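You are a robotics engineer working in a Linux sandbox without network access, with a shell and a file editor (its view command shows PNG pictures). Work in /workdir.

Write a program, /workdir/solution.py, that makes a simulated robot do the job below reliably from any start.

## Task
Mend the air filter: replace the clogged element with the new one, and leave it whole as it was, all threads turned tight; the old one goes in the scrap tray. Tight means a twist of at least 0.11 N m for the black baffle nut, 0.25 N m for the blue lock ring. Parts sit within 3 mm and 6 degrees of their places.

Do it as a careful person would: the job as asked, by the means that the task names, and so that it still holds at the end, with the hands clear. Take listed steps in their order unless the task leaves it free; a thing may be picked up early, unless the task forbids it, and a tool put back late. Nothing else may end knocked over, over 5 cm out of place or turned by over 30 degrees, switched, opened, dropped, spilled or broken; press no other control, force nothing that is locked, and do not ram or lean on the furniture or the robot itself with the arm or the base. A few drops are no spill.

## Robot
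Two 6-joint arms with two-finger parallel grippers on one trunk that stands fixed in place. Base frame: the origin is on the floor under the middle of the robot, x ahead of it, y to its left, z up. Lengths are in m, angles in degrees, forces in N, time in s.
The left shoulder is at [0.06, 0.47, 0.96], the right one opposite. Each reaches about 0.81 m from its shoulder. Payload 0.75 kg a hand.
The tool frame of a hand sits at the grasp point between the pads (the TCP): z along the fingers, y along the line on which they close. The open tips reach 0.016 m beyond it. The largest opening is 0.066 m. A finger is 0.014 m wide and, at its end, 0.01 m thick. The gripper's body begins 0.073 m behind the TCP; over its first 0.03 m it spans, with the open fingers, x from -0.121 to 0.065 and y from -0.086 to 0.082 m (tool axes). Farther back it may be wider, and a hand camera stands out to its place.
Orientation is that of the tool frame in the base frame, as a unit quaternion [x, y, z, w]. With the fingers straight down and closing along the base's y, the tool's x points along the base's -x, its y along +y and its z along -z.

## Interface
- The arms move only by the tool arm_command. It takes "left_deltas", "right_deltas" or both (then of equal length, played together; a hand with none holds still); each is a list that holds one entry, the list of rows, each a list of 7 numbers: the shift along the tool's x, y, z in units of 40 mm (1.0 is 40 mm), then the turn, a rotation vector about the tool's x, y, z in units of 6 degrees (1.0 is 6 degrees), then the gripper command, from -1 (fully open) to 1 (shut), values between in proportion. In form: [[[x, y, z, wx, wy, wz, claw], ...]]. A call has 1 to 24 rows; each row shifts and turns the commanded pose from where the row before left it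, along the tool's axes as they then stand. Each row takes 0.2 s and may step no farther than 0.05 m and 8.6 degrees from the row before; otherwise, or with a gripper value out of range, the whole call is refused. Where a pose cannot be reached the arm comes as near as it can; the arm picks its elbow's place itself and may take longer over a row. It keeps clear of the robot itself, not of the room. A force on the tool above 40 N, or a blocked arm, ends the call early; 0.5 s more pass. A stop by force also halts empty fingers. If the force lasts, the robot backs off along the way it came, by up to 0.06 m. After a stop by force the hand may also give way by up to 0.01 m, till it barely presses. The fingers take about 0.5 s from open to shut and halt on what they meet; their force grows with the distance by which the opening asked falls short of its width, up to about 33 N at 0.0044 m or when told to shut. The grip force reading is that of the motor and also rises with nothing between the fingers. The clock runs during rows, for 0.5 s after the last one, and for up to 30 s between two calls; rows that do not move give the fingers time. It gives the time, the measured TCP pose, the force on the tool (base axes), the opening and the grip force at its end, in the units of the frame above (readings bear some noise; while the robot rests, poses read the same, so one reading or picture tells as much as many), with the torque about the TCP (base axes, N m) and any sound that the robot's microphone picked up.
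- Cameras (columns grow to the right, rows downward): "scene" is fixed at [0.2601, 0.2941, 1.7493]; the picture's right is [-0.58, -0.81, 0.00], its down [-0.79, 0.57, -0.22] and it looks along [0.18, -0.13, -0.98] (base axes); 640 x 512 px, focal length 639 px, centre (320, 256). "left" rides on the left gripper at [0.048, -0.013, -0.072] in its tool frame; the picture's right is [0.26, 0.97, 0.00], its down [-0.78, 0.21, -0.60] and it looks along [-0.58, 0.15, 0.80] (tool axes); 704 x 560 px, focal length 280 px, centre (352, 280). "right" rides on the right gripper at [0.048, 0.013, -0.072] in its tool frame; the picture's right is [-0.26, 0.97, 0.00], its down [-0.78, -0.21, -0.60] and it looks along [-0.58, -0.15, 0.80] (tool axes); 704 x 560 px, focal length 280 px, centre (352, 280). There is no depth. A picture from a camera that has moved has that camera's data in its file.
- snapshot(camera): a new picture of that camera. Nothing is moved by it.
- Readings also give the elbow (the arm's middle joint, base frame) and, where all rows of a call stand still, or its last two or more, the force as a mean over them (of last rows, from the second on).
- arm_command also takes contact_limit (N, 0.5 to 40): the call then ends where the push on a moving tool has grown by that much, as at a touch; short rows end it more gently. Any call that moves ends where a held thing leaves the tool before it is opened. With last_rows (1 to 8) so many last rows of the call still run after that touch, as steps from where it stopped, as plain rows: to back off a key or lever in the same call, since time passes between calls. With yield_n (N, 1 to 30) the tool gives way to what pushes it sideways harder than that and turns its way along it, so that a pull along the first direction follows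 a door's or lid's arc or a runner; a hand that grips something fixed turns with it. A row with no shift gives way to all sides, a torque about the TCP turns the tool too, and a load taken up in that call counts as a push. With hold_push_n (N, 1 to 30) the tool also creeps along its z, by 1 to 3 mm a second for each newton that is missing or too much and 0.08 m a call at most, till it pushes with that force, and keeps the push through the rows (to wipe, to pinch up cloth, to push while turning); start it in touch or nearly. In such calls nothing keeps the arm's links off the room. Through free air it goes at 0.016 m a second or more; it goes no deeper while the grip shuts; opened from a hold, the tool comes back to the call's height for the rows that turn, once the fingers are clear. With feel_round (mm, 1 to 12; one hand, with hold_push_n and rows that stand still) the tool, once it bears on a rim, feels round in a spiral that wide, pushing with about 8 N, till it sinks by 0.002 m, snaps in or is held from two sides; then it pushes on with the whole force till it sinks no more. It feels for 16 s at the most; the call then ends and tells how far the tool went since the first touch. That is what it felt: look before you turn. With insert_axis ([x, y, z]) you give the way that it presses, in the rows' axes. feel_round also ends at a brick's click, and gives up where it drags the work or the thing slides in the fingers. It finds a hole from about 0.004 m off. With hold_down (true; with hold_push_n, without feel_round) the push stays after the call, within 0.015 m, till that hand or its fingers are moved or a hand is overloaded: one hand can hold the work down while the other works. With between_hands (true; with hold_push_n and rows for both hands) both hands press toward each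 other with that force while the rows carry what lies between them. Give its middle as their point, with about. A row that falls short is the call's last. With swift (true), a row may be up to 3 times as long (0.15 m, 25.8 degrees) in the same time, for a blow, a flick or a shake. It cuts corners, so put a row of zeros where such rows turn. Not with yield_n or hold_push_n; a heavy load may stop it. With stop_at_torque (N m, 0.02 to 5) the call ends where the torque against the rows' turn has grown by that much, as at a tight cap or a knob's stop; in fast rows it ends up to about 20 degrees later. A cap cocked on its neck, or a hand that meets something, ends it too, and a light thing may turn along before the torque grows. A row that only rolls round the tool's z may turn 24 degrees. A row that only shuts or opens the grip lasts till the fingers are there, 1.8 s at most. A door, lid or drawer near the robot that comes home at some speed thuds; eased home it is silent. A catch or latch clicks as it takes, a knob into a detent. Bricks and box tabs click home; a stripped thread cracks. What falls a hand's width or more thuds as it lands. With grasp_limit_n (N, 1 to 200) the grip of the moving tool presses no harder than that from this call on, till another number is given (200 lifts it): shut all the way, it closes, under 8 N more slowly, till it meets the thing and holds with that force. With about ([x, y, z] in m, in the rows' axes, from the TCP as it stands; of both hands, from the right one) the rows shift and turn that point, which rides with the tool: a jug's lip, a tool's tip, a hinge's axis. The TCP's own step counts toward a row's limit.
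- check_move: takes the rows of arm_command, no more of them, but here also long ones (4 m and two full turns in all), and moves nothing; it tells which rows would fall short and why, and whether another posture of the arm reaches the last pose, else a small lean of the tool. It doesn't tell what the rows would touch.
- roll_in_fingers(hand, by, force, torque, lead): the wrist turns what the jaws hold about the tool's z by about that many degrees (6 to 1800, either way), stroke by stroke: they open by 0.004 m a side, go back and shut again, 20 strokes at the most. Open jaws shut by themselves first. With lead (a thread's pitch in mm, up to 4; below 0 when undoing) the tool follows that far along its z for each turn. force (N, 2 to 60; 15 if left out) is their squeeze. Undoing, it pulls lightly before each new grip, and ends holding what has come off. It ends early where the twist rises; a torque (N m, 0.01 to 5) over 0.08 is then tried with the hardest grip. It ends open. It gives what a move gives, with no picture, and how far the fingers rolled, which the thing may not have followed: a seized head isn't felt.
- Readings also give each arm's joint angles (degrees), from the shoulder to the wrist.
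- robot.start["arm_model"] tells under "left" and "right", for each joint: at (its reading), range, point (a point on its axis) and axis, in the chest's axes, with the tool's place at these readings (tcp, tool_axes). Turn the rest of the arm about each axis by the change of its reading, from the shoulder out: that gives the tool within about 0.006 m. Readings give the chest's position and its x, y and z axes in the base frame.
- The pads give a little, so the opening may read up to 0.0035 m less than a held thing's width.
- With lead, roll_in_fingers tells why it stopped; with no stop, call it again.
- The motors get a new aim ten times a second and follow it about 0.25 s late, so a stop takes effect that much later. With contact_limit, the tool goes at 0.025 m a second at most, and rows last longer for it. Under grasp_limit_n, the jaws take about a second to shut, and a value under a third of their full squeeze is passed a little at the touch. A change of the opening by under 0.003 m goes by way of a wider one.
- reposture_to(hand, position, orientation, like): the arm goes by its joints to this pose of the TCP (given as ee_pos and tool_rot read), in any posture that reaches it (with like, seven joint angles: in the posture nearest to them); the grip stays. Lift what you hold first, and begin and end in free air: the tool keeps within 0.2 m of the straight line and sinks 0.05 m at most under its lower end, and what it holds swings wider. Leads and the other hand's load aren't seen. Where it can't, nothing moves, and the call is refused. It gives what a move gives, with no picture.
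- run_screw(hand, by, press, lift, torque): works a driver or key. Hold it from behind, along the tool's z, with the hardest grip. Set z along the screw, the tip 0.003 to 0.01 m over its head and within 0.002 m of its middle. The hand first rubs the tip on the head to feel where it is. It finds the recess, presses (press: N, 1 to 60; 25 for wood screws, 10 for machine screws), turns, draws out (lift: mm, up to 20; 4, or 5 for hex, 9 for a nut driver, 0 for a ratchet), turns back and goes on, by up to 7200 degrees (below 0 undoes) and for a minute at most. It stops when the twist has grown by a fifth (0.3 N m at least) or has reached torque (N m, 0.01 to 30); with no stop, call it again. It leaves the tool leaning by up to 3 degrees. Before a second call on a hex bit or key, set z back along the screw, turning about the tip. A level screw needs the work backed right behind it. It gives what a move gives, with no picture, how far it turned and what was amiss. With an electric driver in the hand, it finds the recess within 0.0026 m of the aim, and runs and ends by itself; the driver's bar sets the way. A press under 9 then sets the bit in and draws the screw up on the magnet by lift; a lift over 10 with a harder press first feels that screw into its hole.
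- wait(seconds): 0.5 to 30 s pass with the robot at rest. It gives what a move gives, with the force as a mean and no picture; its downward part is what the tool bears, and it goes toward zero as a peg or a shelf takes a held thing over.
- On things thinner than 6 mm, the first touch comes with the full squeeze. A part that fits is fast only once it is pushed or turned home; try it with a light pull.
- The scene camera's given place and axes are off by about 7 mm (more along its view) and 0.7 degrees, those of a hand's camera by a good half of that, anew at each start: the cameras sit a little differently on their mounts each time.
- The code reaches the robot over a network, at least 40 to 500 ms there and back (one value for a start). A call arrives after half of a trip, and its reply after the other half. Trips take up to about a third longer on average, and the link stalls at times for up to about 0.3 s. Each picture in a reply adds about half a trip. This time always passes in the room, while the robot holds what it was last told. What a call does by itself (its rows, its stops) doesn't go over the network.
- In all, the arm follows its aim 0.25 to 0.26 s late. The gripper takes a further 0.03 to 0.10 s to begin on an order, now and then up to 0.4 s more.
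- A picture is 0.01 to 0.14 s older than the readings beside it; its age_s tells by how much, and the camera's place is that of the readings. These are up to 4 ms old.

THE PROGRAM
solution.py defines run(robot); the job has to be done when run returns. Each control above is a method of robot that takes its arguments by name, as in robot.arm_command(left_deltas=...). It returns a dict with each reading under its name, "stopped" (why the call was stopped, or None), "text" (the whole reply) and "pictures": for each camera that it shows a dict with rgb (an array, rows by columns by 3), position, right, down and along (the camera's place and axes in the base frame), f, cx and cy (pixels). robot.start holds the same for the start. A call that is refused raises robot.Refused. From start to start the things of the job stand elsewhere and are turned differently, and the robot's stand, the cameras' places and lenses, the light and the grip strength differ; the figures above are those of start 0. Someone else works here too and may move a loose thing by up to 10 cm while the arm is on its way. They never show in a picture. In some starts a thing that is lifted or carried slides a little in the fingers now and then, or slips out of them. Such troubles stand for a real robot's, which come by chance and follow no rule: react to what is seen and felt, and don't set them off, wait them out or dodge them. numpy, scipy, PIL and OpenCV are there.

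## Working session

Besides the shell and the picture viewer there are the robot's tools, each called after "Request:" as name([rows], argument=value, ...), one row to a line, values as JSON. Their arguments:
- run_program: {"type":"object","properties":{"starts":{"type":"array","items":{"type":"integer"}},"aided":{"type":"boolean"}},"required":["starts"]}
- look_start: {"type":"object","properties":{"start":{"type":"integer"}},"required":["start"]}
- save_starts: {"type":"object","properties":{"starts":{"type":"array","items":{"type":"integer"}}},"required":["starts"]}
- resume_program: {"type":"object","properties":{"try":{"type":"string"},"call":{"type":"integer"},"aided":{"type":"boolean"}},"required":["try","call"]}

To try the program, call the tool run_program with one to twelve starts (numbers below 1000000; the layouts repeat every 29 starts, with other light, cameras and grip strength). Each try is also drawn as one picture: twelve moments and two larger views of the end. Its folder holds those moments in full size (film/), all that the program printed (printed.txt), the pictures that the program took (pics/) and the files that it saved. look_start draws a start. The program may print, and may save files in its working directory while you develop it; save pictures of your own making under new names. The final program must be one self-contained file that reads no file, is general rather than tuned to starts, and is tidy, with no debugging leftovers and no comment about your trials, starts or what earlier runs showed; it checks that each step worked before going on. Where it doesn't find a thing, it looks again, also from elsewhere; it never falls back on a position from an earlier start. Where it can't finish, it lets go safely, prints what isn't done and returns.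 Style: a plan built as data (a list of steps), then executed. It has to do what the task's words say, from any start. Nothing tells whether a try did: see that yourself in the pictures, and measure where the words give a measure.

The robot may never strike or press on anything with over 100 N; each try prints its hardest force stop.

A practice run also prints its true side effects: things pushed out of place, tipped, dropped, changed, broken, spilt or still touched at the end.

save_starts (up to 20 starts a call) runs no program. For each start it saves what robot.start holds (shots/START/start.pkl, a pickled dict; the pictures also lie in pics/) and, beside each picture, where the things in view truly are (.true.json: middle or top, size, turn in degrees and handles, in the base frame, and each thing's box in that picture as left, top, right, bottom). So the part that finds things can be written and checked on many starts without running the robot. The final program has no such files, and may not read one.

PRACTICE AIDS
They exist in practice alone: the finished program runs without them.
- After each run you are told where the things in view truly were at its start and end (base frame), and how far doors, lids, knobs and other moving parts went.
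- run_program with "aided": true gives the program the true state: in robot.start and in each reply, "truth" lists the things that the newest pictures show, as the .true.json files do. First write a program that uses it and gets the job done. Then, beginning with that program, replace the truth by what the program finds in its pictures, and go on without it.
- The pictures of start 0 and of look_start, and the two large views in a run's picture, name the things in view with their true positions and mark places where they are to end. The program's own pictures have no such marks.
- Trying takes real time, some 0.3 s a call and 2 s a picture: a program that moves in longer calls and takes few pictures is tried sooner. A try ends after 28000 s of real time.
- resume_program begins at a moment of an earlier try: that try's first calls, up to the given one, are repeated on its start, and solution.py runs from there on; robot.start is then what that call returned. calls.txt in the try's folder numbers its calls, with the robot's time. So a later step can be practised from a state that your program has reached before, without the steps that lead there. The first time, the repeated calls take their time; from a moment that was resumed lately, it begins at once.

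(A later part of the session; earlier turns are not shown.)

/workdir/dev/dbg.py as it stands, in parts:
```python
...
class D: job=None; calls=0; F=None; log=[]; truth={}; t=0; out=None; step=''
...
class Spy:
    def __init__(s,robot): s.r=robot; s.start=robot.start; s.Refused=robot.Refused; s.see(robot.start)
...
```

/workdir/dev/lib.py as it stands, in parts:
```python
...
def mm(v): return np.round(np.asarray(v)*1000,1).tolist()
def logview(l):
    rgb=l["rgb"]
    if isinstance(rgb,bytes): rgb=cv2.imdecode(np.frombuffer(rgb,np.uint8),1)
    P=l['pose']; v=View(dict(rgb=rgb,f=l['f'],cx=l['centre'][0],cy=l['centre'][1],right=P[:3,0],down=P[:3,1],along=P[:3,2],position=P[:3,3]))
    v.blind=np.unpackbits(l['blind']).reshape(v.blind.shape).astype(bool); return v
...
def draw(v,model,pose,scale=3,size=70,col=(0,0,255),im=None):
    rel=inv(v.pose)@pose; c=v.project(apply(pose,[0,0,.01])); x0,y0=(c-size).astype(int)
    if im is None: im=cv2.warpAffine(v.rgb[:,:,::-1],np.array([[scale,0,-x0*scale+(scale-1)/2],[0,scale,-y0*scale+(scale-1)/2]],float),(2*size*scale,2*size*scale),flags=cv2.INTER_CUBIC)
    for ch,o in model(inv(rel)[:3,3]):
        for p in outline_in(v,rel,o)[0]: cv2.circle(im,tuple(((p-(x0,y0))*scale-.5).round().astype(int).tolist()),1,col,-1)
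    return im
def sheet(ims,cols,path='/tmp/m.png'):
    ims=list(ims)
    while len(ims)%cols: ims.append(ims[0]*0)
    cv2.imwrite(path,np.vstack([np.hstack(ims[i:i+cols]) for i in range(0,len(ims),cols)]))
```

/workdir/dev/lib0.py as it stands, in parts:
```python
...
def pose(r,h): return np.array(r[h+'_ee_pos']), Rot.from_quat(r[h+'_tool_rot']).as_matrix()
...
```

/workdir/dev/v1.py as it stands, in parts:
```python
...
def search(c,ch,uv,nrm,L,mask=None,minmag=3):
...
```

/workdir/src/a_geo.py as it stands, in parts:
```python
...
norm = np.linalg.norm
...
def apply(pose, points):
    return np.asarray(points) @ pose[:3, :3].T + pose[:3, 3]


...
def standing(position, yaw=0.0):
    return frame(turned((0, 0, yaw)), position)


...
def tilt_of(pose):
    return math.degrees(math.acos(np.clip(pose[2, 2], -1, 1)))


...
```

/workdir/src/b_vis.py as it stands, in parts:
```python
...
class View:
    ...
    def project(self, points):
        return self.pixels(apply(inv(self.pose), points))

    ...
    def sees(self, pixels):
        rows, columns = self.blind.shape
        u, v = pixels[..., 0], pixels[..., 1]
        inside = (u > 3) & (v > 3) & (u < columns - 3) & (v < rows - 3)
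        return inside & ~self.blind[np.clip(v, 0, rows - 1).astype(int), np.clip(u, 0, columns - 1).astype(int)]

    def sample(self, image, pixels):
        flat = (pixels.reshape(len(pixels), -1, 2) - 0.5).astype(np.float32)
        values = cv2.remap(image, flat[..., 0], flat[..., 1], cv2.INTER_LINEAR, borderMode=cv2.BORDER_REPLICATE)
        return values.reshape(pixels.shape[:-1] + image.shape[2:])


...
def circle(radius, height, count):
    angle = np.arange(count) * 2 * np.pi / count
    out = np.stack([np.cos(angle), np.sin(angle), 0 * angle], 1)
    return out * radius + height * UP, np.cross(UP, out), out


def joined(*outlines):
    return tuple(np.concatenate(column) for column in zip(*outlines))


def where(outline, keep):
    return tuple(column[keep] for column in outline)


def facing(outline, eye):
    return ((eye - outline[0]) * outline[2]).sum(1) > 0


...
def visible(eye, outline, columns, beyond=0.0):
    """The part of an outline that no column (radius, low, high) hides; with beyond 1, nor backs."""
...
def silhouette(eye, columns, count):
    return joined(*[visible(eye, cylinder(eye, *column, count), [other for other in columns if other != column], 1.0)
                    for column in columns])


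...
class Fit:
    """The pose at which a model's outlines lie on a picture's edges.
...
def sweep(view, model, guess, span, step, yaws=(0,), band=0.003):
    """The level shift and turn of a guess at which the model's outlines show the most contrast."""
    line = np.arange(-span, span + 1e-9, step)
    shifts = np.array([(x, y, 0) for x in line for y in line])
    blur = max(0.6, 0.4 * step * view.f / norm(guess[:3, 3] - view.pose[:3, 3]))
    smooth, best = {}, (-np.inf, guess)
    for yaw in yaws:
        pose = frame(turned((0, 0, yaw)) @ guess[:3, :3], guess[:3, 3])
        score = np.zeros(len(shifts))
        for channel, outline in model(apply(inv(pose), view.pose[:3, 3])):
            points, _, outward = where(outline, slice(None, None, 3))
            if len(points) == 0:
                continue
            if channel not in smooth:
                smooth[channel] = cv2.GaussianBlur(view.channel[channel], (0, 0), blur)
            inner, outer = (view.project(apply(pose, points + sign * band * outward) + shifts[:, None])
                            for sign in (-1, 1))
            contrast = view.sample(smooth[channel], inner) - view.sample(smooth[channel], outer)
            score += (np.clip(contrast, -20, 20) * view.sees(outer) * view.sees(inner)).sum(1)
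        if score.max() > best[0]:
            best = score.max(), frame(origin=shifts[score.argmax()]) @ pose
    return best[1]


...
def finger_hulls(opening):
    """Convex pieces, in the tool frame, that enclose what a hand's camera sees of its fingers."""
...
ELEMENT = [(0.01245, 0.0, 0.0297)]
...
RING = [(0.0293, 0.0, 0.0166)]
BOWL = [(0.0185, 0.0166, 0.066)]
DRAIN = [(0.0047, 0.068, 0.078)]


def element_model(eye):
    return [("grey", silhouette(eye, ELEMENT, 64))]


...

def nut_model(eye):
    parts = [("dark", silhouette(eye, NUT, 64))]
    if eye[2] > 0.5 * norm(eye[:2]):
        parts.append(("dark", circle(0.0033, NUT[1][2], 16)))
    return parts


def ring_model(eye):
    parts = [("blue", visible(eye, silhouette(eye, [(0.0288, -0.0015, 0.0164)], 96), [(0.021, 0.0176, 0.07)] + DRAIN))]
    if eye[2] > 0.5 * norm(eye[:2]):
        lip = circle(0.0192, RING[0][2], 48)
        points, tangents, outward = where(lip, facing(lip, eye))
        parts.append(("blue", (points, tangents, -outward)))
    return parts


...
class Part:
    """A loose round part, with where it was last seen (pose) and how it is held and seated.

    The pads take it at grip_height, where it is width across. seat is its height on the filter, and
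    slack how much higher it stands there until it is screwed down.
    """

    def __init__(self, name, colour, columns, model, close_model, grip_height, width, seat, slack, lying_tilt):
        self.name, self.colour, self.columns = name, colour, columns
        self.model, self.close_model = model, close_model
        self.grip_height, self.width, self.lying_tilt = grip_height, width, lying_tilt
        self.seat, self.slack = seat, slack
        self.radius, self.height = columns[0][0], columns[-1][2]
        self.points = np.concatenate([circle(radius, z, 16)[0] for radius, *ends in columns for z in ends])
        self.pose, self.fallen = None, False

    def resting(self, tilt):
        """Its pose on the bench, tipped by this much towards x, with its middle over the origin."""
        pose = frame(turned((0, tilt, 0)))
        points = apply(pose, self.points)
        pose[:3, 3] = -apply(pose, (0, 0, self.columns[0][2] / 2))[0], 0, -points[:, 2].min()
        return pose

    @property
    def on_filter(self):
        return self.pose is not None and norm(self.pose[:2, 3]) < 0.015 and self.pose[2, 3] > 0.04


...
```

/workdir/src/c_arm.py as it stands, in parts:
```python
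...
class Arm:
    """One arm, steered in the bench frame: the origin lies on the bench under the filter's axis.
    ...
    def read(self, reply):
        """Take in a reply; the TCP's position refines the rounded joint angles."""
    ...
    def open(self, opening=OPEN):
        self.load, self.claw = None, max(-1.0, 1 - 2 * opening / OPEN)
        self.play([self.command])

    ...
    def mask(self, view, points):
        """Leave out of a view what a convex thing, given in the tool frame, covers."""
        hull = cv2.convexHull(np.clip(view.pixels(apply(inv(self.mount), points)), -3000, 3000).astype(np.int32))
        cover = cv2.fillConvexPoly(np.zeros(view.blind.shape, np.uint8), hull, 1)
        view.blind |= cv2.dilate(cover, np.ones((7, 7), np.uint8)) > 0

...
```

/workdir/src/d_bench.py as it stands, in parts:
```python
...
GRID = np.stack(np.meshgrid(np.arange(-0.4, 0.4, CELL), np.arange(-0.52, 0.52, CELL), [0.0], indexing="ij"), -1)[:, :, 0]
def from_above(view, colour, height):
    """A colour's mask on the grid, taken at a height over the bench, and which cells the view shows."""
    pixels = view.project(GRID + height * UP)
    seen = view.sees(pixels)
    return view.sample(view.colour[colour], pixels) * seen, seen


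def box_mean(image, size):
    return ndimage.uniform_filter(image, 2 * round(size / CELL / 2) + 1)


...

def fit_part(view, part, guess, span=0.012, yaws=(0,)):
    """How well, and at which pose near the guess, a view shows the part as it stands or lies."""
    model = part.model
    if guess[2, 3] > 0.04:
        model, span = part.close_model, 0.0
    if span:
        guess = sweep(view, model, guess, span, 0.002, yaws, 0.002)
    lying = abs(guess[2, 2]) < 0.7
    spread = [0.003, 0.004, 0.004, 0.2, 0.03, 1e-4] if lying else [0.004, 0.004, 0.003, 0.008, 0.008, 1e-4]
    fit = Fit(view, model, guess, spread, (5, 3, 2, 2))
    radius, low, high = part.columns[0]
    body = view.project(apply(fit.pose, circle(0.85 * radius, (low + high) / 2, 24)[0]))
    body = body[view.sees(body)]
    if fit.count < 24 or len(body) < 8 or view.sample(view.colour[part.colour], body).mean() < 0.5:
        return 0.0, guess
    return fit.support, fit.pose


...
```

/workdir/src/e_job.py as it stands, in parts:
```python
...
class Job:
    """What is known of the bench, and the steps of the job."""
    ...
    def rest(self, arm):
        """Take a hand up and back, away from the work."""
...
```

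Request:
resume_program(try="014_start15", call=243, aided=true)

```text
start 15: the program ran to its end; ended at 732 s after 183 calls; force stops 0; side effects: filter baffle is still touched; picture: runs/020_start15/film.png
truly, at the start (base frame, m): yellow swirl ring middle [0.415, 0.08, 0.796], turned -90.0 degrees; new element middle [0.453, 0.252, 0.755], turned 78.0 degrees; clear filter bowl middle [0.415, 0.08, 0.831], turned -90.0 degrees; black baffle nut middle [0.415, 0.08, 0.836], turned -90.0 degrees; blue lock ring middle [0.415, 0.08, 0.797], turned -90.0 degrees; clogged element middle [0.415, 0.08, 0.814], turned -90.0 degrees; filter scrap top [0.345, 0.321, 0.744], turned -118.0 degrees; leaflet middle [0.647, 0.088, 0.873], turned -82.0 degrees; scrap tray middle [0.345, 0.321, 0.754], turned -118.0 degrees
truly, at the end (base frame, m): yellow swirl ring middle [0.415, 0.08, 0.796], turned -90.0 degrees; new element middle [0.415, 0.08, 0.814], turned -151.0 degrees; clear filter bowl middle [0.331, 0.186, 0.779], turned -135.0 degrees; black baffle nut middle [0.42, 0.079, 0.862], turned 46.0 degrees; blue lock ring middle [0.331, 0.187, 0.748], turned -76.0 degrees; clogged element middle [0.349, 0.322, 0.759], turned -90.0 degrees; filter scrap top [0.345, 0.321, 0.744], turned -118.0 degrees; leaflet middle [0.647, 0.088, 0.873], turned -82.0 degrees; green abrasive flap middle [0.381, -0.494, 0.766], turned 0.0 degrees; blue abrasive flap middle [0.445, -0.494, 0.766], turned 0.0 degrees; scrap tray middle [0.345, 0.321, 0.754], turned -118.0 degrees; blue abrasive flap middle [0.381, -0.54, 0.766], turned 0.0 degrees; red abrasive flap middle [0.445, -0.54, 0.766], turned 0.0 degrees; red abrasive flap middle [0.509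, -0.494, 0.766], turned 0.0 degrees; red abrasive flap middle [0.381, -0.586, 0.766], turned 0.0 degrees; cream flap holder middle [0.445, -0.54, 0.747], turned -90.0 degrees
The filter is mended and the clogged element is in the scrap tray.
```

```bash
cd /workdir; sed -n '/NUDGE/,$p' runs/020_start15/dbg.txt | sed 's/^[0-9/]* *//; s/ yaw.*//; s/\.0\([],]\)/\1/g' | cut -c1-120
```

```text
NUDGE (0, 0)
#4 hold [-0.7, -0, 24.3] -1.3 s 1.00 at [-2.6, -2.8, 128.7] tilt 0.9  TRUE [-4, -2] foot 129 tilt 0
#5 hold [-0.6, -0, 24.2] -1.2 s 0.95 at [-0.2, -0.4, 110.1] tilt 0.2  TRUE [0, 0] foot 111 tilt 1
h 106.0 miss [0.6, -0.5, 2.7] lean 1.5 [2.9, -4.6, 0.6]  TRUE [0, -1] foot 109 tilt 1
h 104.0 miss [0.5, 0.1, -1.8] lean 1.1 [7.5, -8.6, -0.6]  TRUE [0, 0] foot 103 tilt 1
h 102.0 miss [0.7, -0.1, 1.5] lean 1.4 [4.8, -3.7, -0.4]  TRUE [0, 0] foot 104 tilt 1
h 100.0 miss [0, 0.7, -1.6] lean 1.1 [0.5, -1.1, -1.3]  TRUE [-1, 1] foot 99 tilt 1
h 98.0 miss [0.5, -0.1, -1.1] lean 1.4 [8.4, -9.7, 0.7]  TRUE [0, 0] foot 98 tilt 1
h 96.0 miss [0.6, 0.6, 0.4] lean 1.3 [-7, 7.7, -2.5]  TRUE [0, 1] foot 97 tilt 1
h 94.0 miss [0.3, 0.2, 0.1] lean 1.3 [9.5, -10, 4.5]  TRUE [0, 0] foot 95 tilt 0
h 92.0 miss [0.4, 0.1, 2.1] lean 1.4 [-1.8, -0.1, -0.6]  TRUE [0, 0] foot 95 tilt 0
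h 90.0 miss [0.3, 0, 4.1] lean 1.4 [-5.4, 3.9, -2.3]  TRUE [0, 0] foot 95 tilt 0
#6 hold [-0.7, 0, 24.4] -1.9 s 0.98 at [0.5, -0, 94] tilt 0.6  TRUE [0, 0] foot 95 tilt 0
NUDGE (0.0015, 0)
#7 hold [-0.7, -0, 24.2] -1.6 s 0.97 at [1.1, -0.6, 112.8] tilt 0.2  TRUE [1, -1] foot 114 tilt 0
#8 hold [-0.7, -0, 24.2] -1.6 s 0.97 at [1.5, 0.3, 109.9] tilt 0.2  TRUE [1, 0] foot 111 tilt 0
h 106.0 miss [-0.1, 0.1, -0.8] lean 1.4 [-5.5, 7.1, -2.9]  TRUE [1, 0] foot 106 tilt 0
h 104.0 miss [1.3, -1, -0.2] lean 2.1 [7.2, -9.6, 0.4]  TRUE [2, -1] foot 104 tilt 1
h 102.0 miss [0.2, 0.5, -1] lean 1.5 [-4.8, 4.8, -2.5]  TRUE [2, 0] foot 102 tilt 0
h 100.0 miss [-0.3, -0.6, -0] lean 1.8 [1.4, -2.2, -0.4]  TRUE [1, -1] foot 101 tilt 1
h 98.0 miss [-0.1, -0.6, 0.6] lean 1.7 [1.1, -1.9, -0.1]  TRUE [1, -1] foot 99 tilt 1
h 96.0 miss [-0.2, -0.3, 0.6] lean 1.7 [6.2, -5.7, 4.2]  TRUE [1, 0] foot 97 tilt 1
h 94.0 miss [-1.1, -0.3, 0.2] lean 1.6 [-7.8, 7.3, -6.9]  TRUE [0, 0] foot 95 tilt 0
h 92.0 miss [-0.5, -0.5, 2.1] lean 1.6 [-0.7, -0.3, 0.4]  TRUE [0, 0] foot 95 tilt 0
h 90.0 miss [-0.2, -0.7, 2.5] lean 1.9 [-2.6, 2, -0.2]  TRUE [0, 0] foot 95 tilt 0
#9 hold [0.3, 0.1, 22.8] -2.4 s 0.98 at [0.7, 0, 93.9] tilt 0.5  TRUE [0, 0] foot 95 tilt 0
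NUDGE (0, 0.0015)
#10 hold [0.4, 0, 22.8] -2.5 s 0.97 at [0.3, 0.3, 113.2] tilt 0.6  TRUE [0, 1] foot 114 tilt 0
#11 hold [0.4, 0, 22.8] -2.5 s 0.97 at [0.4, 1.5, 110.5] tilt 0.1  TRUE [0, 1] foot 111 tilt 1
h 106.0 miss [-0.9, 1, -1.7] lean 2.2 [-1, -0.7, -1]  TRUE [-1, 2] foot 105 tilt 0
h 104.0 miss [0.3, -0.4, -0.9] lean 2.6 [8, -8.5, -0.1]  TRUE [0, 1] foot 104 tilt 1
h 102.0 miss [0.2, -0.2, 0] lean 2.7 [2.5, -3.4, -0.3]  TRUE [0, 1] foot 103 tilt 1
h 100.0 miss [-0.9, 0.3, -0.4] lean 2.3 [-1.9, 2.1, -2.2]  TRUE [-1, 1] foot 101 tilt 1
h 98.0 miss [-0.4, 0.2, -0.7] lean 2.6 [-5, 3.6, -2.6]  TRUE [-1, 2] foot 98 tilt 1
h 96.0 miss [-0.4, 0.2, 1.3] lean 2.6 [1.1, -2.2, 0.2]  TRUE [-1, 1] foot 98 tilt 1
h 94.0 miss [-0.2, -0.6, 1.7] lean 2.8 [-0.4, 0.5, 0.1]  TRUE [0, 0] foot 96 tilt 1
h 92.0 miss [0.2, -1.1, 2.3] lean 3.0 [-1.7, 0.6, -3.4]  TRUE [0, 0] foot 95 tilt 0
h 90.0 miss [0.2, -1.2, 4.3] lean 3.0 [-5.2, 4.8, -1.1]  TRUE [0, 0] foot 95 tilt 0
#12 hold [0.4, 0, 23] -3.3 s 0.98 at [0.3, 0.2, 94.1] tilt 0.3  TRUE [0, 0] foot 95 tilt 0
NUDGE (-0.003, 0)
#13 hold [0.5, -0, 23] -3.5 s 1.00 at [0.7, 0.5, 113.4] tilt 0.4  TRUE [0, 0] foot 115 tilt 0
#14 hold [0.5, 0, 23] -3.4 s 1.00 at [-2.7, 0.2, 109.5] tilt 0.2  TRUE [-3, 0] foot 110 tilt 1
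h 106.0 miss [-0.5, 0.9, 1.4] lean 3.2 [-6.4, 7.1, -2.4]  TRUE [-4, 1] foot 108 tilt 0
h 104.0 miss [-0.5, 0.4, -2.8] lean 3.1 [2.3, -2.9, -2.3]  TRUE [-4, 0] foot 102 tilt 0
h 102.0 miss [-0.5, 0.3, -1.1] lean 3.3 [6.8, -8, 0.2]  TRUE [-4, 0] foot 102 tilt 0
h 100.0 miss [-0, 0.1, -0.1] lean 3.5 [1.4, -3.6, -1.6]  TRUE [-4, 0] foot 101 tilt 0
h 98.0 miss [-0.4, 0.6, 1.8] lean 3.3 [-5.7, 6, -3.2]  TRUE [-4, 1] foot 101 tilt 0
h 96.0 miss [0.3, 0.7, 2.2] lean 3.5 [-2.7, 3.4, -1.5]  TRUE [-4, 1] foot 99 tilt 0
h 94.0 miss [1.3, -0.5, 3.9] lean 3.7 [6.2, -7.8, 3.3]  TRUE [-2, -1] foot 99 tilt 1
h 92.0 miss [1.6, -1, 5.7] lean 4.0 [6.2, -6.8, 5.9]  TRUE [-2, -1] foot 98 tilt 2
h 90.0 miss [2.4, -0.5, 6.4] lean 4.1 [6.4, -5.8, 3.1]  TRUE [-1, -1] foot 97 tilt 2
#15 hold [0.8, 0.2, 22.4] -4.2 s 0.97 at [-0.5, -0.3, 97] tilt 0.9  TRUE [-1, -1] foot 97 tilt 2
NUDGE (0, -0.003)
#16 hold [0.7, 0.2, 22.5] -3.6 s 0.98 at [-0.6, 0.2, 111.4] tilt 1.3  TRUE [-1, 0] foot 112 tilt 2
#17 hold [0.7, 0.3, 22.6] -4.5 s 0.95 at [-0.4, -2.9, 110.3] tilt 0.9  TRUE [-1, -4] foot 111 tilt 0
h 106.0 miss [-0.6, 0.6, -0.3] lean 4.3 [-1.5, 3.9, -1.7]  TRUE [-1, -2] foot 106 tilt 1
h 104.0 miss [-0.2, 0.3, -1.4] lean 4.3 [2.3, -1, -1.6]  TRUE [-1, -2] foot 103 tilt 1
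h 102.0 miss [-0.2, 0.7, 2.5] lean 4.6 [-2.1, 3.2, -2.7]  TRUE [-1, -2] foot 105 tilt 1
h 100.0 miss [0.4, -0.1, 0.4] lean 4.7 [3.1, -3.8, -1.1]  TRUE [0, -3] foot 101 tilt 1
h 98.0 miss [-0.5, 0.3, 0.2] lean 4.4 [-2.7, 2.5, -2.3]  TRUE [-1, -3] foot 99 tilt 1
h 96.0 miss [0.8, -0.7, 1.3] lean 4.9 [-1.8, 0, -1]  TRUE [0, -3] foot 98 tilt 3
h 94.0 miss [0.5, 0.4, 2.9] lean 4.7 [-1.8, 2.2, -2.1]  TRUE [-1, -2] foot 97 tilt 6
h 92.0 miss [1.2, 1.6, 2.4] lean 4.7 [-5, 6.5, -1.5]  TRUE [0, 0] foot 95 tilt 5
h 90.0 miss [1.5, 1.6, 4] lean 4.7 [-4.5, 6.2, -0.6]  TRUE [0, 0] foot 95 tilt 5
#18 hold [2.3, 0.2, 21.5] -10.0 s 0.97 at [0.4, -0.2, 95.1] tilt 5.4  TRUE [0, 0] foot 95 tilt 5
NUDGE (0.005, 0)
#19 hold [2.3, 0.2, 21.6] -10.3 s 1.00 at [-0, 0.1, 113.4] tilt 5.7  TRUE [0, 0] foot 113 tilt 5
#20 hold [2.2, 0.2, 21.6] -10.3 s 0.95 at [5.5, -1.1, 111.9] tilt 0.3  TRUE [5, -1] foot 113 tilt 1
h 106.0 miss [-1, 1.8, -2.3] lean 9.8 [-4.2, 4.5, -3.1]  TRUE [3, 2] foot 105 tilt 0
h 104.0 miss [0.3, -0.1, 0.9] lean 10.3 [3.3, -3, -0.8]  TRUE [5, 0] foot 106 tilt 1
h 102.0 miss [0.3, -0.7, -0.7] lean 10.2 [2.1, -3, -0.9]  TRUE [5, -1] foot 102 tilt 1
h 100.0 miss [0.4, -0.2, 0.7] lean 10.3 [-2.9, 2.4, -2.2]  TRUE [5, 0] foot 101 tilt 1
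h 98.0 miss [0.2, 0.2, 0.1] lean 10.3 [-2.7, 2.8, -1.2]  TRUE [5, 0] foot 99 tilt 1
h 96.0 miss [0.4, -0.2, 2.1] lean 10.4 [-2.6, 2.9, 0.1]  TRUE [5, 0] foot 99 tilt 1
h 94.0 miss [1.2, -1.1, 3.5] lean 10.8 [-1.7, 1.8, 2]  TRUE [5, -1] foot 98 tilt 1
h 92.0 miss [1.4, -1.6, 5.5] lean 11.0 [0, -2.1, 2.7]  TRUE [6, -1] foot 98 tilt 1
h 90.0 miss [2, -1.8, 7.3] lean 11.2 [5.9, -5.6, 7]  TRUE [6, -2] foot 98 tilt 2
#21 hold [3, 0.1, 21] -13.8 s 0.97 at [6.5, -1.4, 97.7] tilt 2.7  TRUE [6, -2] foot 98 tilt 2
STEP 9 end real 360
{'new element': ([0.415, 0.08, 0.814], 0), 'black baffle nut': ([0.42, 0.079, 0.862], 2), 'blue lock ring': ([0.331, 0.1
END real 360
```

```bash
cd /workdir; cat >> dev/lib.py <<'E'
import re,types
def parts(): 
    class R: pass
    job=Job.__new__(Job); ini=Arm.__init__; Arm.__init__=lambda *a:None
    Job.__init__(job,None); Arm.__init__=ini; return job
def cases(pattern):
    out=[]
    for d in sorted(glob.glob('/workdir/runs/'+pattern)):
        try: L=pickle.load(open(d+'/log.pkl','rb'))
        except Exception: continue
        step=''
        for l in open(d+'/dbg.txt'):
            if ' STEP ' in l: step=l
            m=re.search(r'#(\d+) (sight|hold|height) (.*) TRUE \[(\S+), (\S+)\] foot (\S+) tilt (\S+)',l)
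            if not m: continue
            i=int(m[1]); txt=m[3] if m[2]=='sight' else step
            key='bowl' if 'bowl' in txt or 'ring' in txt else 'nut' if 'nut' in txt else 'old' if 'clogged' in txt else 'new'
            if i<len(L): out.append(dict(run=d.split('/')[-1],i=i,kind=m[2],key=key,p=np.array([float(m[4]),float(m[5]),float(m[6])])/1000,tilt=float(m[7]),l=L[i]))
    return out
def fingers_only(v,l):
    a=Arm.__new__(Arm); a.mount=l['mount']; v.blind[:]=False
    for piece in finger_hulls(l['opening']): a.mask(v,piece)
    return v
E
cat > /tmp/t.py <<'E'
exec(open('/workdir/dev/lib.py').read())
C=[c for c in cases('01[4-8]*') if c['key']=='bowl' and c['tilt']<2]
seen=set(); D=[]
for c in C:
    g=c['kind']+('F' if c['p'][2]>.04 and c['kind']=='sight' else '')
    v=fingers_only(logview(c['l']),c['l']); d=norm(v.pose[:3,3]-c['p'])
    if d>.2 or (c['run'],c['i']) in seen: continue
    if g=='hold' and .05<c['p'][2]<.056: continue
    seen.add((c['run'],c['i'])); D.append((g,v,c))
print({g:sum(d[0]==g for d in D) for g in set(d[0] for d in D)})
def mk(r,low,h,drain):
    def model(eye):
        parts = [("blue", visible(eye, silhouette(eye, [(r,low,h)], 96), [(0.021, 0.0176, 0.07)] + DRAIN))]
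        lip = circle(.0192, .0166, 48)
        points, tangents, outward = where(lip, facing(lip, eye))
        parts.append(("blue", (points, tangents, -outward)))
        return parts+([("yellow", silhouette(eye, drain, 24))] if drain else [])
    return model
for r,low,h in ((.0293,0,.0166),(.0288,-.0015,.0164),(.029,0,.0166),(.0291,-.0005,.016),(.0292,0,.0155)):
  for dr in (DRAIN,None):
    R={}
    for g,v,c in D:
        f=Fit(v,mk(r,low,h,dr),standing(c['p']),[.004,.004,.003,.008,.008,1e-4],(5,3,2,2))
        R.setdefault(g,[]).append([*(f.pose[:3,3]-c['p'])*1000,f.support])
    print(r,low,h,bool(dr),'  '.join(f"{g} z {np.mean(a,0)[2]:.1f}±{np.std(a,0)[2]:.1f} xy {np.sqrt(np.mean(np.array(a)[:,:2]**2)):.1f} s {np.mean(a,0)[3]:.2f}/{np.min(a,0)[3]:.2f}" for g,a in sorted(R.items())))
ims=[draw(v,mk(.029,0,.0166,DRAIN),standing(c['p']+(0,0,0)),scale=1,size=200) for g,v,c in [d for d in D if d[0]=='hold'][::16][:3]+[d for d in D if d[0]=='sight'][::3][:3]]
sheet(ims,3)
E
python3 /tmp/t.py
```

```text
{'sightF': 49, 'hold': 32, 'height': 47, 'sight': 10}
0.0293 0 0.0166 True height z -0.3±0.5 xy 0.3 s 0.67/0.53  hold z -0.0±1.3 xy 1.0 s 0.68/0.12  sight z 2.3±1.4 xy 0.7 s 0.89/0.80  sightF z -0.7±1.6 xy 0.3 s 0.71/0.49
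0.0293 0 0.0166 False height z -0.0±0.7 xy 0.2 s 0.83/0.67  hold z -0.0±1.2 xy 1.2 s 0.80/0.11  sight z 2.4±1.5 xy 0.7 s 0.96/0.89  sightF z -0.2±1.8 xy 0.3 s 0.78/0.57
0.0288 -0.0015 0.0164 True height z 0.5±0.7 xy 0.4 s 0.56/0.31  hold z 1.9±1.6 xy 0.9 s 0.71/0.10  sight z 5.1±1.6 xy 0.6 s 0.82/0.74  sightF z 1.2±1.4 xy 0.6 s 0.67/0.41
0.0288 -0.0015 0.0164 False height z 1.5±0.6 xy 0.5 s 0.80/0.68  hold z 2.5±1.3 xy 1.1 s 0.85/0.12  sight z 5.4±1.7 xy 0.7 s 0.92/0.85  sightF z 2.3±1.5 xy 0.6 s 0.75/0.56
0.029 0 0.0166 True height z 0.2±0.5 xy 0.3 s 0.61/0.49  hold z 0.9±1.3 xy 1.0 s 0.69/0.11  sight z 3.9±1.6 xy 0.6 s 0.85/0.77  sightF z 0.3±1.5 xy 0.5 s 0.68/0.48
0.029 0 0.0166 False height z 0.8±0.6 xy 0.5 s 0.84/0.69  hold z 1.4±1.3 xy 1.1 s 0.84/0.10  sight z 4.1±1.6 xy 0.6 s 0.94/0.86  sightF z 1.5±2.0 xy 0.5 s 0.76/0.56
0.0291 -0.0005 0.016 True height z 0.2±0.6 xy 0.3 s 0.61/0.45  hold z 0.9±1.3 xy 1.0 s 0.70/0.11  sight z 3.9±1.5 xy 0.6 s 0.86/0.81  sightF z 0.2±1.5 xy 0.4 s 0.70/0.49
0.0291 -0.0005 0.016 False height z 0.9±0.6 xy 0.4 s 0.84/0.68  hold z 1.3±1.3 xy 1.1 s 0.83/0.10  sight z 4.1±1.6 xy 0.6 s 0.95/0.88  sightF z 1.2±1.6 xy 0.4 s 0.78/0.59
0.0292 0 0.0155 True height z 0.2±0.6 xy 0.3 s 0.62/0.49  hold z 0.7±1.4 xy 1.0 s 0.68/0.11  sight z 3.8±1.5 xy 0.6 s 0.87/0.81  sightF z 0.1±1.5 xy 0.4 s 0.70/0.48
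0.0292 0 0.0155 False height z 1.1±0.7 xy 0.4 s 0.84/0.67  hold z 1.1±1.3 xy 1.1 s 0.81/0.09  sight z 4.0±1.5 xy 0.6 s 0.97/0.91  sightF z 1.2±1.5 xy 0.4 s 0.79/0.59
```

View /tmp/m.png

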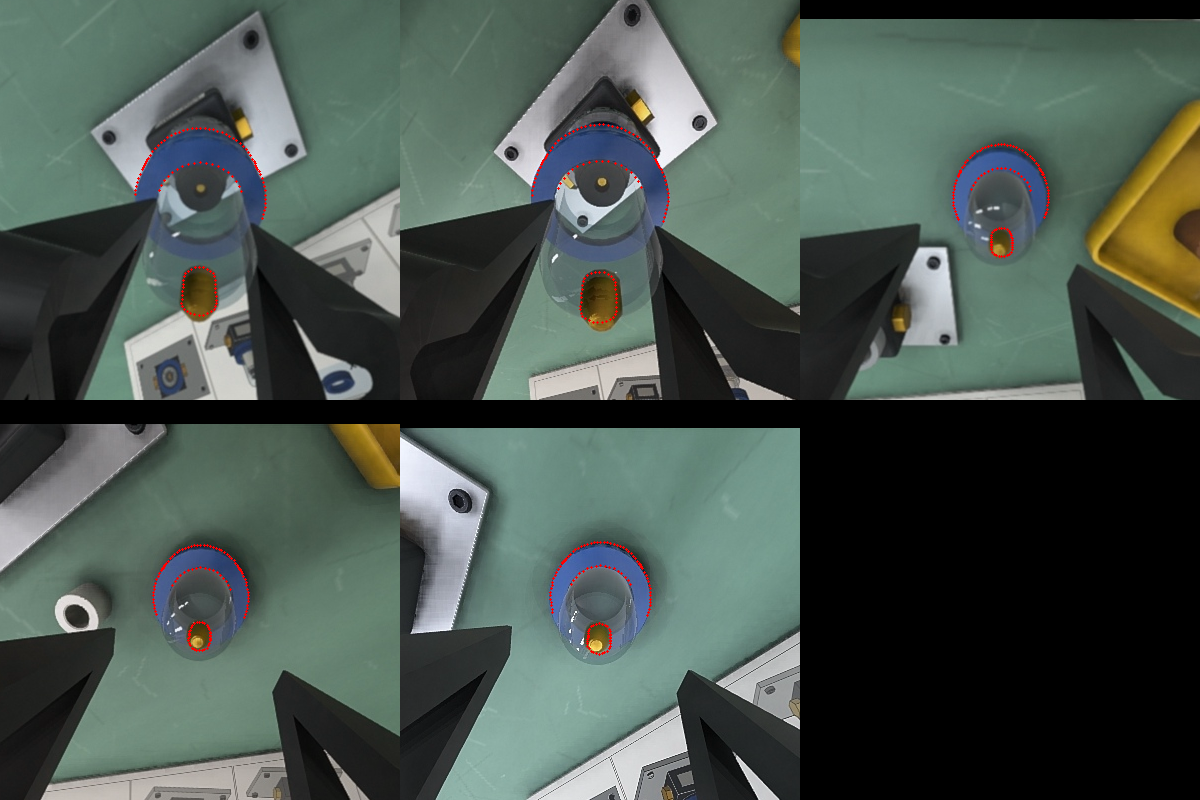

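```bash
cd /workdir; python3 - <<'E'
s=open('src/b_vis.py').read()
s=s.replace("silhouette(eye, [(0.0288, -0.0015, 0.0164)], 96)","silhouette(eye, RING, 96)")
s=s.replace("DRAIN = [(0.0047, 0.068, 0.078)]","DRAIN = [(0.0047, 0.068, 0.078), (0.0033, 0.078, 0.0805)]")
a=s.index("def element_model"); b=s.index("def nut_model")
s=s[:a]+'''def element_model(eye, channel="grey"):
    radius, low, high = ELEMENT[0]
    parts = [(channel, silhouette(eye, ELEMENT, 64))]
    for end, sign in ((low, -1), (high, 1)):
        if sign * (eye[2] - end) > 0.3 * norm(eye[:2]):
            rim = circle(radius, end, 64)
            parts.append(("any", joined(where(rim, facing(rim, eye)), circle(0.0072, end, 48))))
    return parts


def close_element_model(eye):
    return element_model(eye, "any")


'''+s[b:]
s=s.replace("""            if len(points) == 0:
                continue""","""            if len(points) == 0 or channel == "any":
                continue""")
s=s.replace('''    @property
    def on_filter(self):''','''    def lit_points(self, pose):
        """Points on the faces that are turned upward at this pose."""
        radius, low, high = self.columns[0]
        side, _, outward = joined(*[circle(0.95 * radius, z, 24) for z in np.linspace(low, high, 5)[1:4]])
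        faces = [circle(0.8 * radius, z, 24)[0] for z, sign in ((low, -1), (high, 1)) if sign * pose[2, 2] > 0.7]
        return apply(pose, np.concatenate(faces + [side[outward @ pose[2, :3] > 0.7]]))

    @property
    def on_filter(self):''')
open('src/b_vis.py','w').write(s)
s=open('src/d_bench.py').read()
a=s.index("def fit_part"); 
s=s[:a]+'''def share_of(view, colours, points):
    """Which share of these points shows one of the colours; 0 if few of them are in view."""
    pixels = view.project(points)
    pixels = pixels[view.sees(pixels)]
    if len(pixels) < 0.3 * len(points):
        return 0.0
    return sum(view.sample(view.colour[colour], pixels) for colour in colours).mean()


def fit_part(view, part, guess, span=0.012, yaws=(0,)):
    """How well, and at which pose near the guess, a view shows the part as it stands or lies."""
    model = part.model
    if guess[2, 3] > 0.04:
        model, span = part.close_model, 0.0
    if span:
        guess = sweep(view, model, guess, span, 0.002, yaws, 0.002)
    lying = abs(guess[2, 2]) < 0.7
    spread = [0.003, 0.004, 0.004, 0.2, 0.03, 1e-4] if lying else [0.004, 0.004, 0.003, 0.008, 0.008, 1e-4]
    fit = Fit(view, model, guess, spread, (5, 3, 2, 2))
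    if fit.count < 24 or share_of(view, [part.colour], part.lit_points(fit.pose)) < 0.5:
        return 0.0, guess
    return fit.support, fit.pose


def search_part(view, part):
    """The best supported pose of a part anywhere on the bench, in whichever way it has come to rest."""
    mask, _ = from_above(view, part.colour, 0.75 * part.columns[0][2])
    score = box_mean(mask, 1.6 * part.radius) - box_mean(mask, 5 * part.radius)
    peaks = (score > 0.2) & (score == ndimage.maximum_filter(score, 9)) & (norm(GRID, axis=-1) > 0.045)
    places = [place for place in GRID[peaks][np.argsort(-score[peaks])]
              if norm(place) < 0.08 or share_of(view, ["green", "yellow"], place + circle(2.4 * part.radius, 0, 24)[0]) > 0.3]
    best = (0.0, None)
    for place in places[:6]:
        for tilt, yaws, handicap in ((0, (0,), 0), (180, (0,), 0.03), (part.lying_tilt, range(0, 360, 15), 0.03)):
            support, pose = fit_part(view, part, standing(place) @ part.resting(tilt), 0.016, yaws)
            points = apply(pose, part.points)
            if support - handicap > best[0] and -0.008 < points[:, 2].min() < 0.016 and norm(points[:, :2], axis=1).min() > 0.03:
                best = support - handicap, pose
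    return best
'''
open('src/d_bench.py','w').write(s)
E
cat > dev/t7.py <<'E'
exec(open('/workdir/dev/lib.py').read())
job=parts(); R={}; bad=[]
seen=set()
for c in cases(sys.argv[1]):
    if c['kind']=='height' or (c['run'],c['i'],c['key']) in seen: continue
    seen.add((c['run'],c['i'],c['key']))
    part=job.parts[c['key']]; v=fingers_only(logview(c['l']),c['l'])
    if c['tilt']>5 or not v.sees(v.project(apply(standing(c['p']),part.points[:32]))).mean()>.8: continue
    d=norm(v.pose[:3,3]-c['p'])
    if c['kind']=='hold':
        f=Fit(v,part.close_model,c['l']['tool']@c['l']['hold'],[0.003, 0.0006, 0.003, 0.008, 0.06, 1e-4], (8, 5, 3, 2)); s,p=f.support,f.pose; g='hold'
    else:
        s,p=fit_part(v,part,standing(c['p']+(.001,.001,.001))); g=('F' if c['p'][2]>.04 else 'B')+('near' if d<.16 else 'mid' if d<.26 else 'far')
        if g[0]=='B':
            s2,p2=search_part(v,part)
            if s2<.68 or norm(p2[:2,3]-c['p'][:2])>.01 or tilt_of(p2)>20: bad.append((c['run'],c['i'],c['key'],'%.2f %.2f d%.2f'%(s,s2,d),None if p2 is None else (mm(p2[:3,3]-c['p']),round(tilt_of(p2)))))
    R.setdefault((c['key'],g),[]).append([*(p[:3,3]-c['p'])*1000,s])
for k,a in sorted(R.items()):
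    a=np.array(a); print(k,len(a),f"z {a[:,2].mean():.1f}±{a[:,2].std():.1f} xy {np.sqrt((a[:,:2]**2).mean()):.1f} s {a[:,3].mean():.2f} low",np.sort(a[:,3])[:4])
print(len(bad)); [print(b) for b in bad[:25]]
E
time python3 dev/t7.py '01[4-8]*'
```

```text
('bowl', 'Bmid') 12 z 2.5±1.6 xy 0.8 s 0.91 low [0.84 0.85 0.87 0.9 ]
('bowl', 'Bnear') 3 z 1.3±0.9 xy 0.7 s 0.80 low [0.74 0.81 0.84]
('bowl', 'Ffar') 44 z -4.0±2.4 xy 5.0 s 0.77 low [0.56 0.56 0.6  0.61]
('bowl', 'Fmid') 86 z -0.5±2.6 xy 0.8 s 0.73 low [0.54 0.56 0.56 0.58]
('bowl', 'Fnear') 7 z -0.1±0.6 xy 0.3 s 0.64 low [0.6  0.61 0.63 0.63]
('bowl', 'hold') 55 z 1.2±1.5 xy 1.4 s 0.69 low [0.57 0.57 0.58 0.59]
('new', 'Bfar') 85 z 2.5±1.8 xy 1.4 s 0.88 low [0.71 0.74 0.75 0.81]
('new', 'Bmid') 55 z 2.3±0.9 xy 0.6 s 0.89 low [0.83 0.85 0.86 0.86]
('new', 'Bnear') 66 z 1.3±0.6 xy 0.7 s 0.77 low [0.64 0.66 0.68 0.68]
('new', 'Fnear') 4 z 0.7±0.3 xy 0.4 s 0.84 low [0.82 0.82 0.85 0.86]
('nut', 'Bmid') 7 z 3.4±1.3 xy 0.7 s 1.00 low [1. 1. 1. 1.]
('nut', 'Bnear') 19 z 2.2±0.6 xy 0.6 s 0.99 low [0.85 0.99 0.99 1.  ]
('nut', 'Fnear') 23 z 1.1±1.2 xy 0.4 s 0.90 low [0.85 0.85 0.86 0.86]
('old', 'Bmid') 5 z -8.0±1.9 xy 2.1 s 0.94 low [0.88 0.92 0.96 0.96]
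('old', 'Fmid') 5 z -0.7±0.8 xy 0.5 s 0.89 low [0.85 0.87 0.9  0.9 ]
('old', 'Fnear') 13 z 0.1±0.6 xy 0.3 s 0.88 low [0.83 0.83 0.86 0.87]
('old', 'hold') 1 z -0.4±0.0 xy 0.2 s 0.89 low [0.89]
139
('014_start15', 1, 'new', '0.94 0.93 d0.47', ([-2.7, -9.8, 7.0], 1))
('014_start15', 47, 'new', '0.91 0.53 d0.22', ([87.7, -113.7, 13.4], 85))
('018_start0', 6, 'new', '0.71 0.42 d0.45', ([27.4, 208.7, -3.3], 1))
('018_start0', 62, 'new', '0.75 0.38 d0.11', ([119.2, 70.0, 14.5], 86))
('018_start12', 5, 'new', '0.87 0.42 d0.30', ([-139.4, 77.6, 13.6], 91))
('018_start12', 49, 'new', '0.96 0.47 d0.22', ([-71.9, 70.0, 17.1], 88))
('018_start14', 4, 'new', '0.86 0.41 d0.28', ([2.6, 144.6, -7.0], 1))
('018_start14', 5, 'new', '0.91 0.40 d0.31', ([-6.9, 36.6, 14.1], 87))
('018_start14', 49, 'new', '0.88 0.42 d0.22', ([204.4, -70.4, 12.8], 92))
('018_start14', 50, 'new', '0.77 0.38 d0.14', ([-7.3, 34.1, 13.3], 93))
('018_start14', 51, 'new', '0.85 0.38 d0.29', ([324.2, -123.3, -2.2], 0))
('018_start14', 52, 'new', '0.87 0.37 d0.22', ([-8.1, 33.5, 15.7], 91))
('018_start14', 53, 'new', '0.75 0.39 d0.14', ([4.5, 53.8, 17.8], 85))
('018_start14', 54, 'new', '0.85 0.44 d0.29', ([1.8, 127.2, 12.7], 86))
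('018_start14', 55, 'new', '0.94 0.43 d0.22', ([1.7, 50.8, 16.1], 89))
('018_start14', 57, 'new', '0.68 0.66 d0.11', ([0.3, -0.7, 1.4], 0))
('018_start14', 58, 'new', '0.89 0.40 d0.29', ([1.6, 126.9, 13.5], 86))
('018_start14', 59, 'new', '0.88 0.46 d0.22', ([206.6, -71.2, 10.8], 91))
('018_start14', 60, 'new', '0.78 0.37 d0.14', ([4.5, 54.0, 18.6], 86))
('018_start14', 61, 'new', '0.82 0.45 d0.30', ([1.9, 127.2, 12.5], 87))
('018_start14', 62, 'new', '0.87 0.42 d0.22', ([205.2, -70.5, 12.0], 91))
('018_start14', 63, 'new', '0.74 0.35 d0.14', ([-6.0, 34.8, 17.3], 91))
('018_start14', 64, 'new', '0.87 0.39 d0.29', ([1.7, 126.8, 13.2], 87))
('018_start14', 65, 'new', '0.93 0.45 d0.22', ([2.1, 50.5, 13.0], 88))
('018_start14', 67, 'new', '0.66 0.67 d0.11', ([0.1, -1.0, 1.1], 0))
real	7m10.499s
user	7m8.823s
sys	0m1.564s
```

```bash
cd /workdir; cat > /tmp/t.py <<'E'
exec(open('/workdir/dev/lib.py').read())
job=parts(); ims=[]
def show(c,model,pose,size=60,scale=3):
    v=fingers_only(logview(c['l']),c['l']); f=Fit(v,model,pose,[0.004, 0.004, 0.003, 0.008, 0.008, 1e-4],(5,3,2,2))
    im=draw(v,model,f.pose,scale,size,col=(0,0,255)); cc=v.project(apply(f.pose,[0,0,.01])); x0,y0=(cc-size).astype(int)
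    pts,ed,n,miss=f.dbg
    for e,m in zip(ed,miss): cv2.circle(im,tuple(((e-(x0,y0))*scale-.5).round().astype(int).tolist()),1,(255,255,0) if abs(m)<1 else (0,255,255),-1)
    cv2.putText(im,'%s %d %.2f'%(c['run'][4:],c['i'],f.support),(4,16),0,.5,(0,0,255),1); return im
C=cases('018*')
def pickc(run,i): return [c for c in C if c['run']==run and c['i']==i][0]
for run,i in (('018_start14',57),('018_start14',53),('018_start0',62)):
    c=pickc(run,i); ims.append(show(c,element_model,standing(c['p'])))
old=[c for c in C if c['key']=='old' and c['kind']=='sight' and c['p'][2]<.02]
for c in old[:3]: ims.append(show(c,element_model,standing(c['p']))); print(c['p'])
sheet(ims,3)
E
python3 /tmp/t.py
```

```text
[0.01 0.23 0.  ]
[0.06 0.19 0.  ]
[0.08 0.22 0.  ]
```

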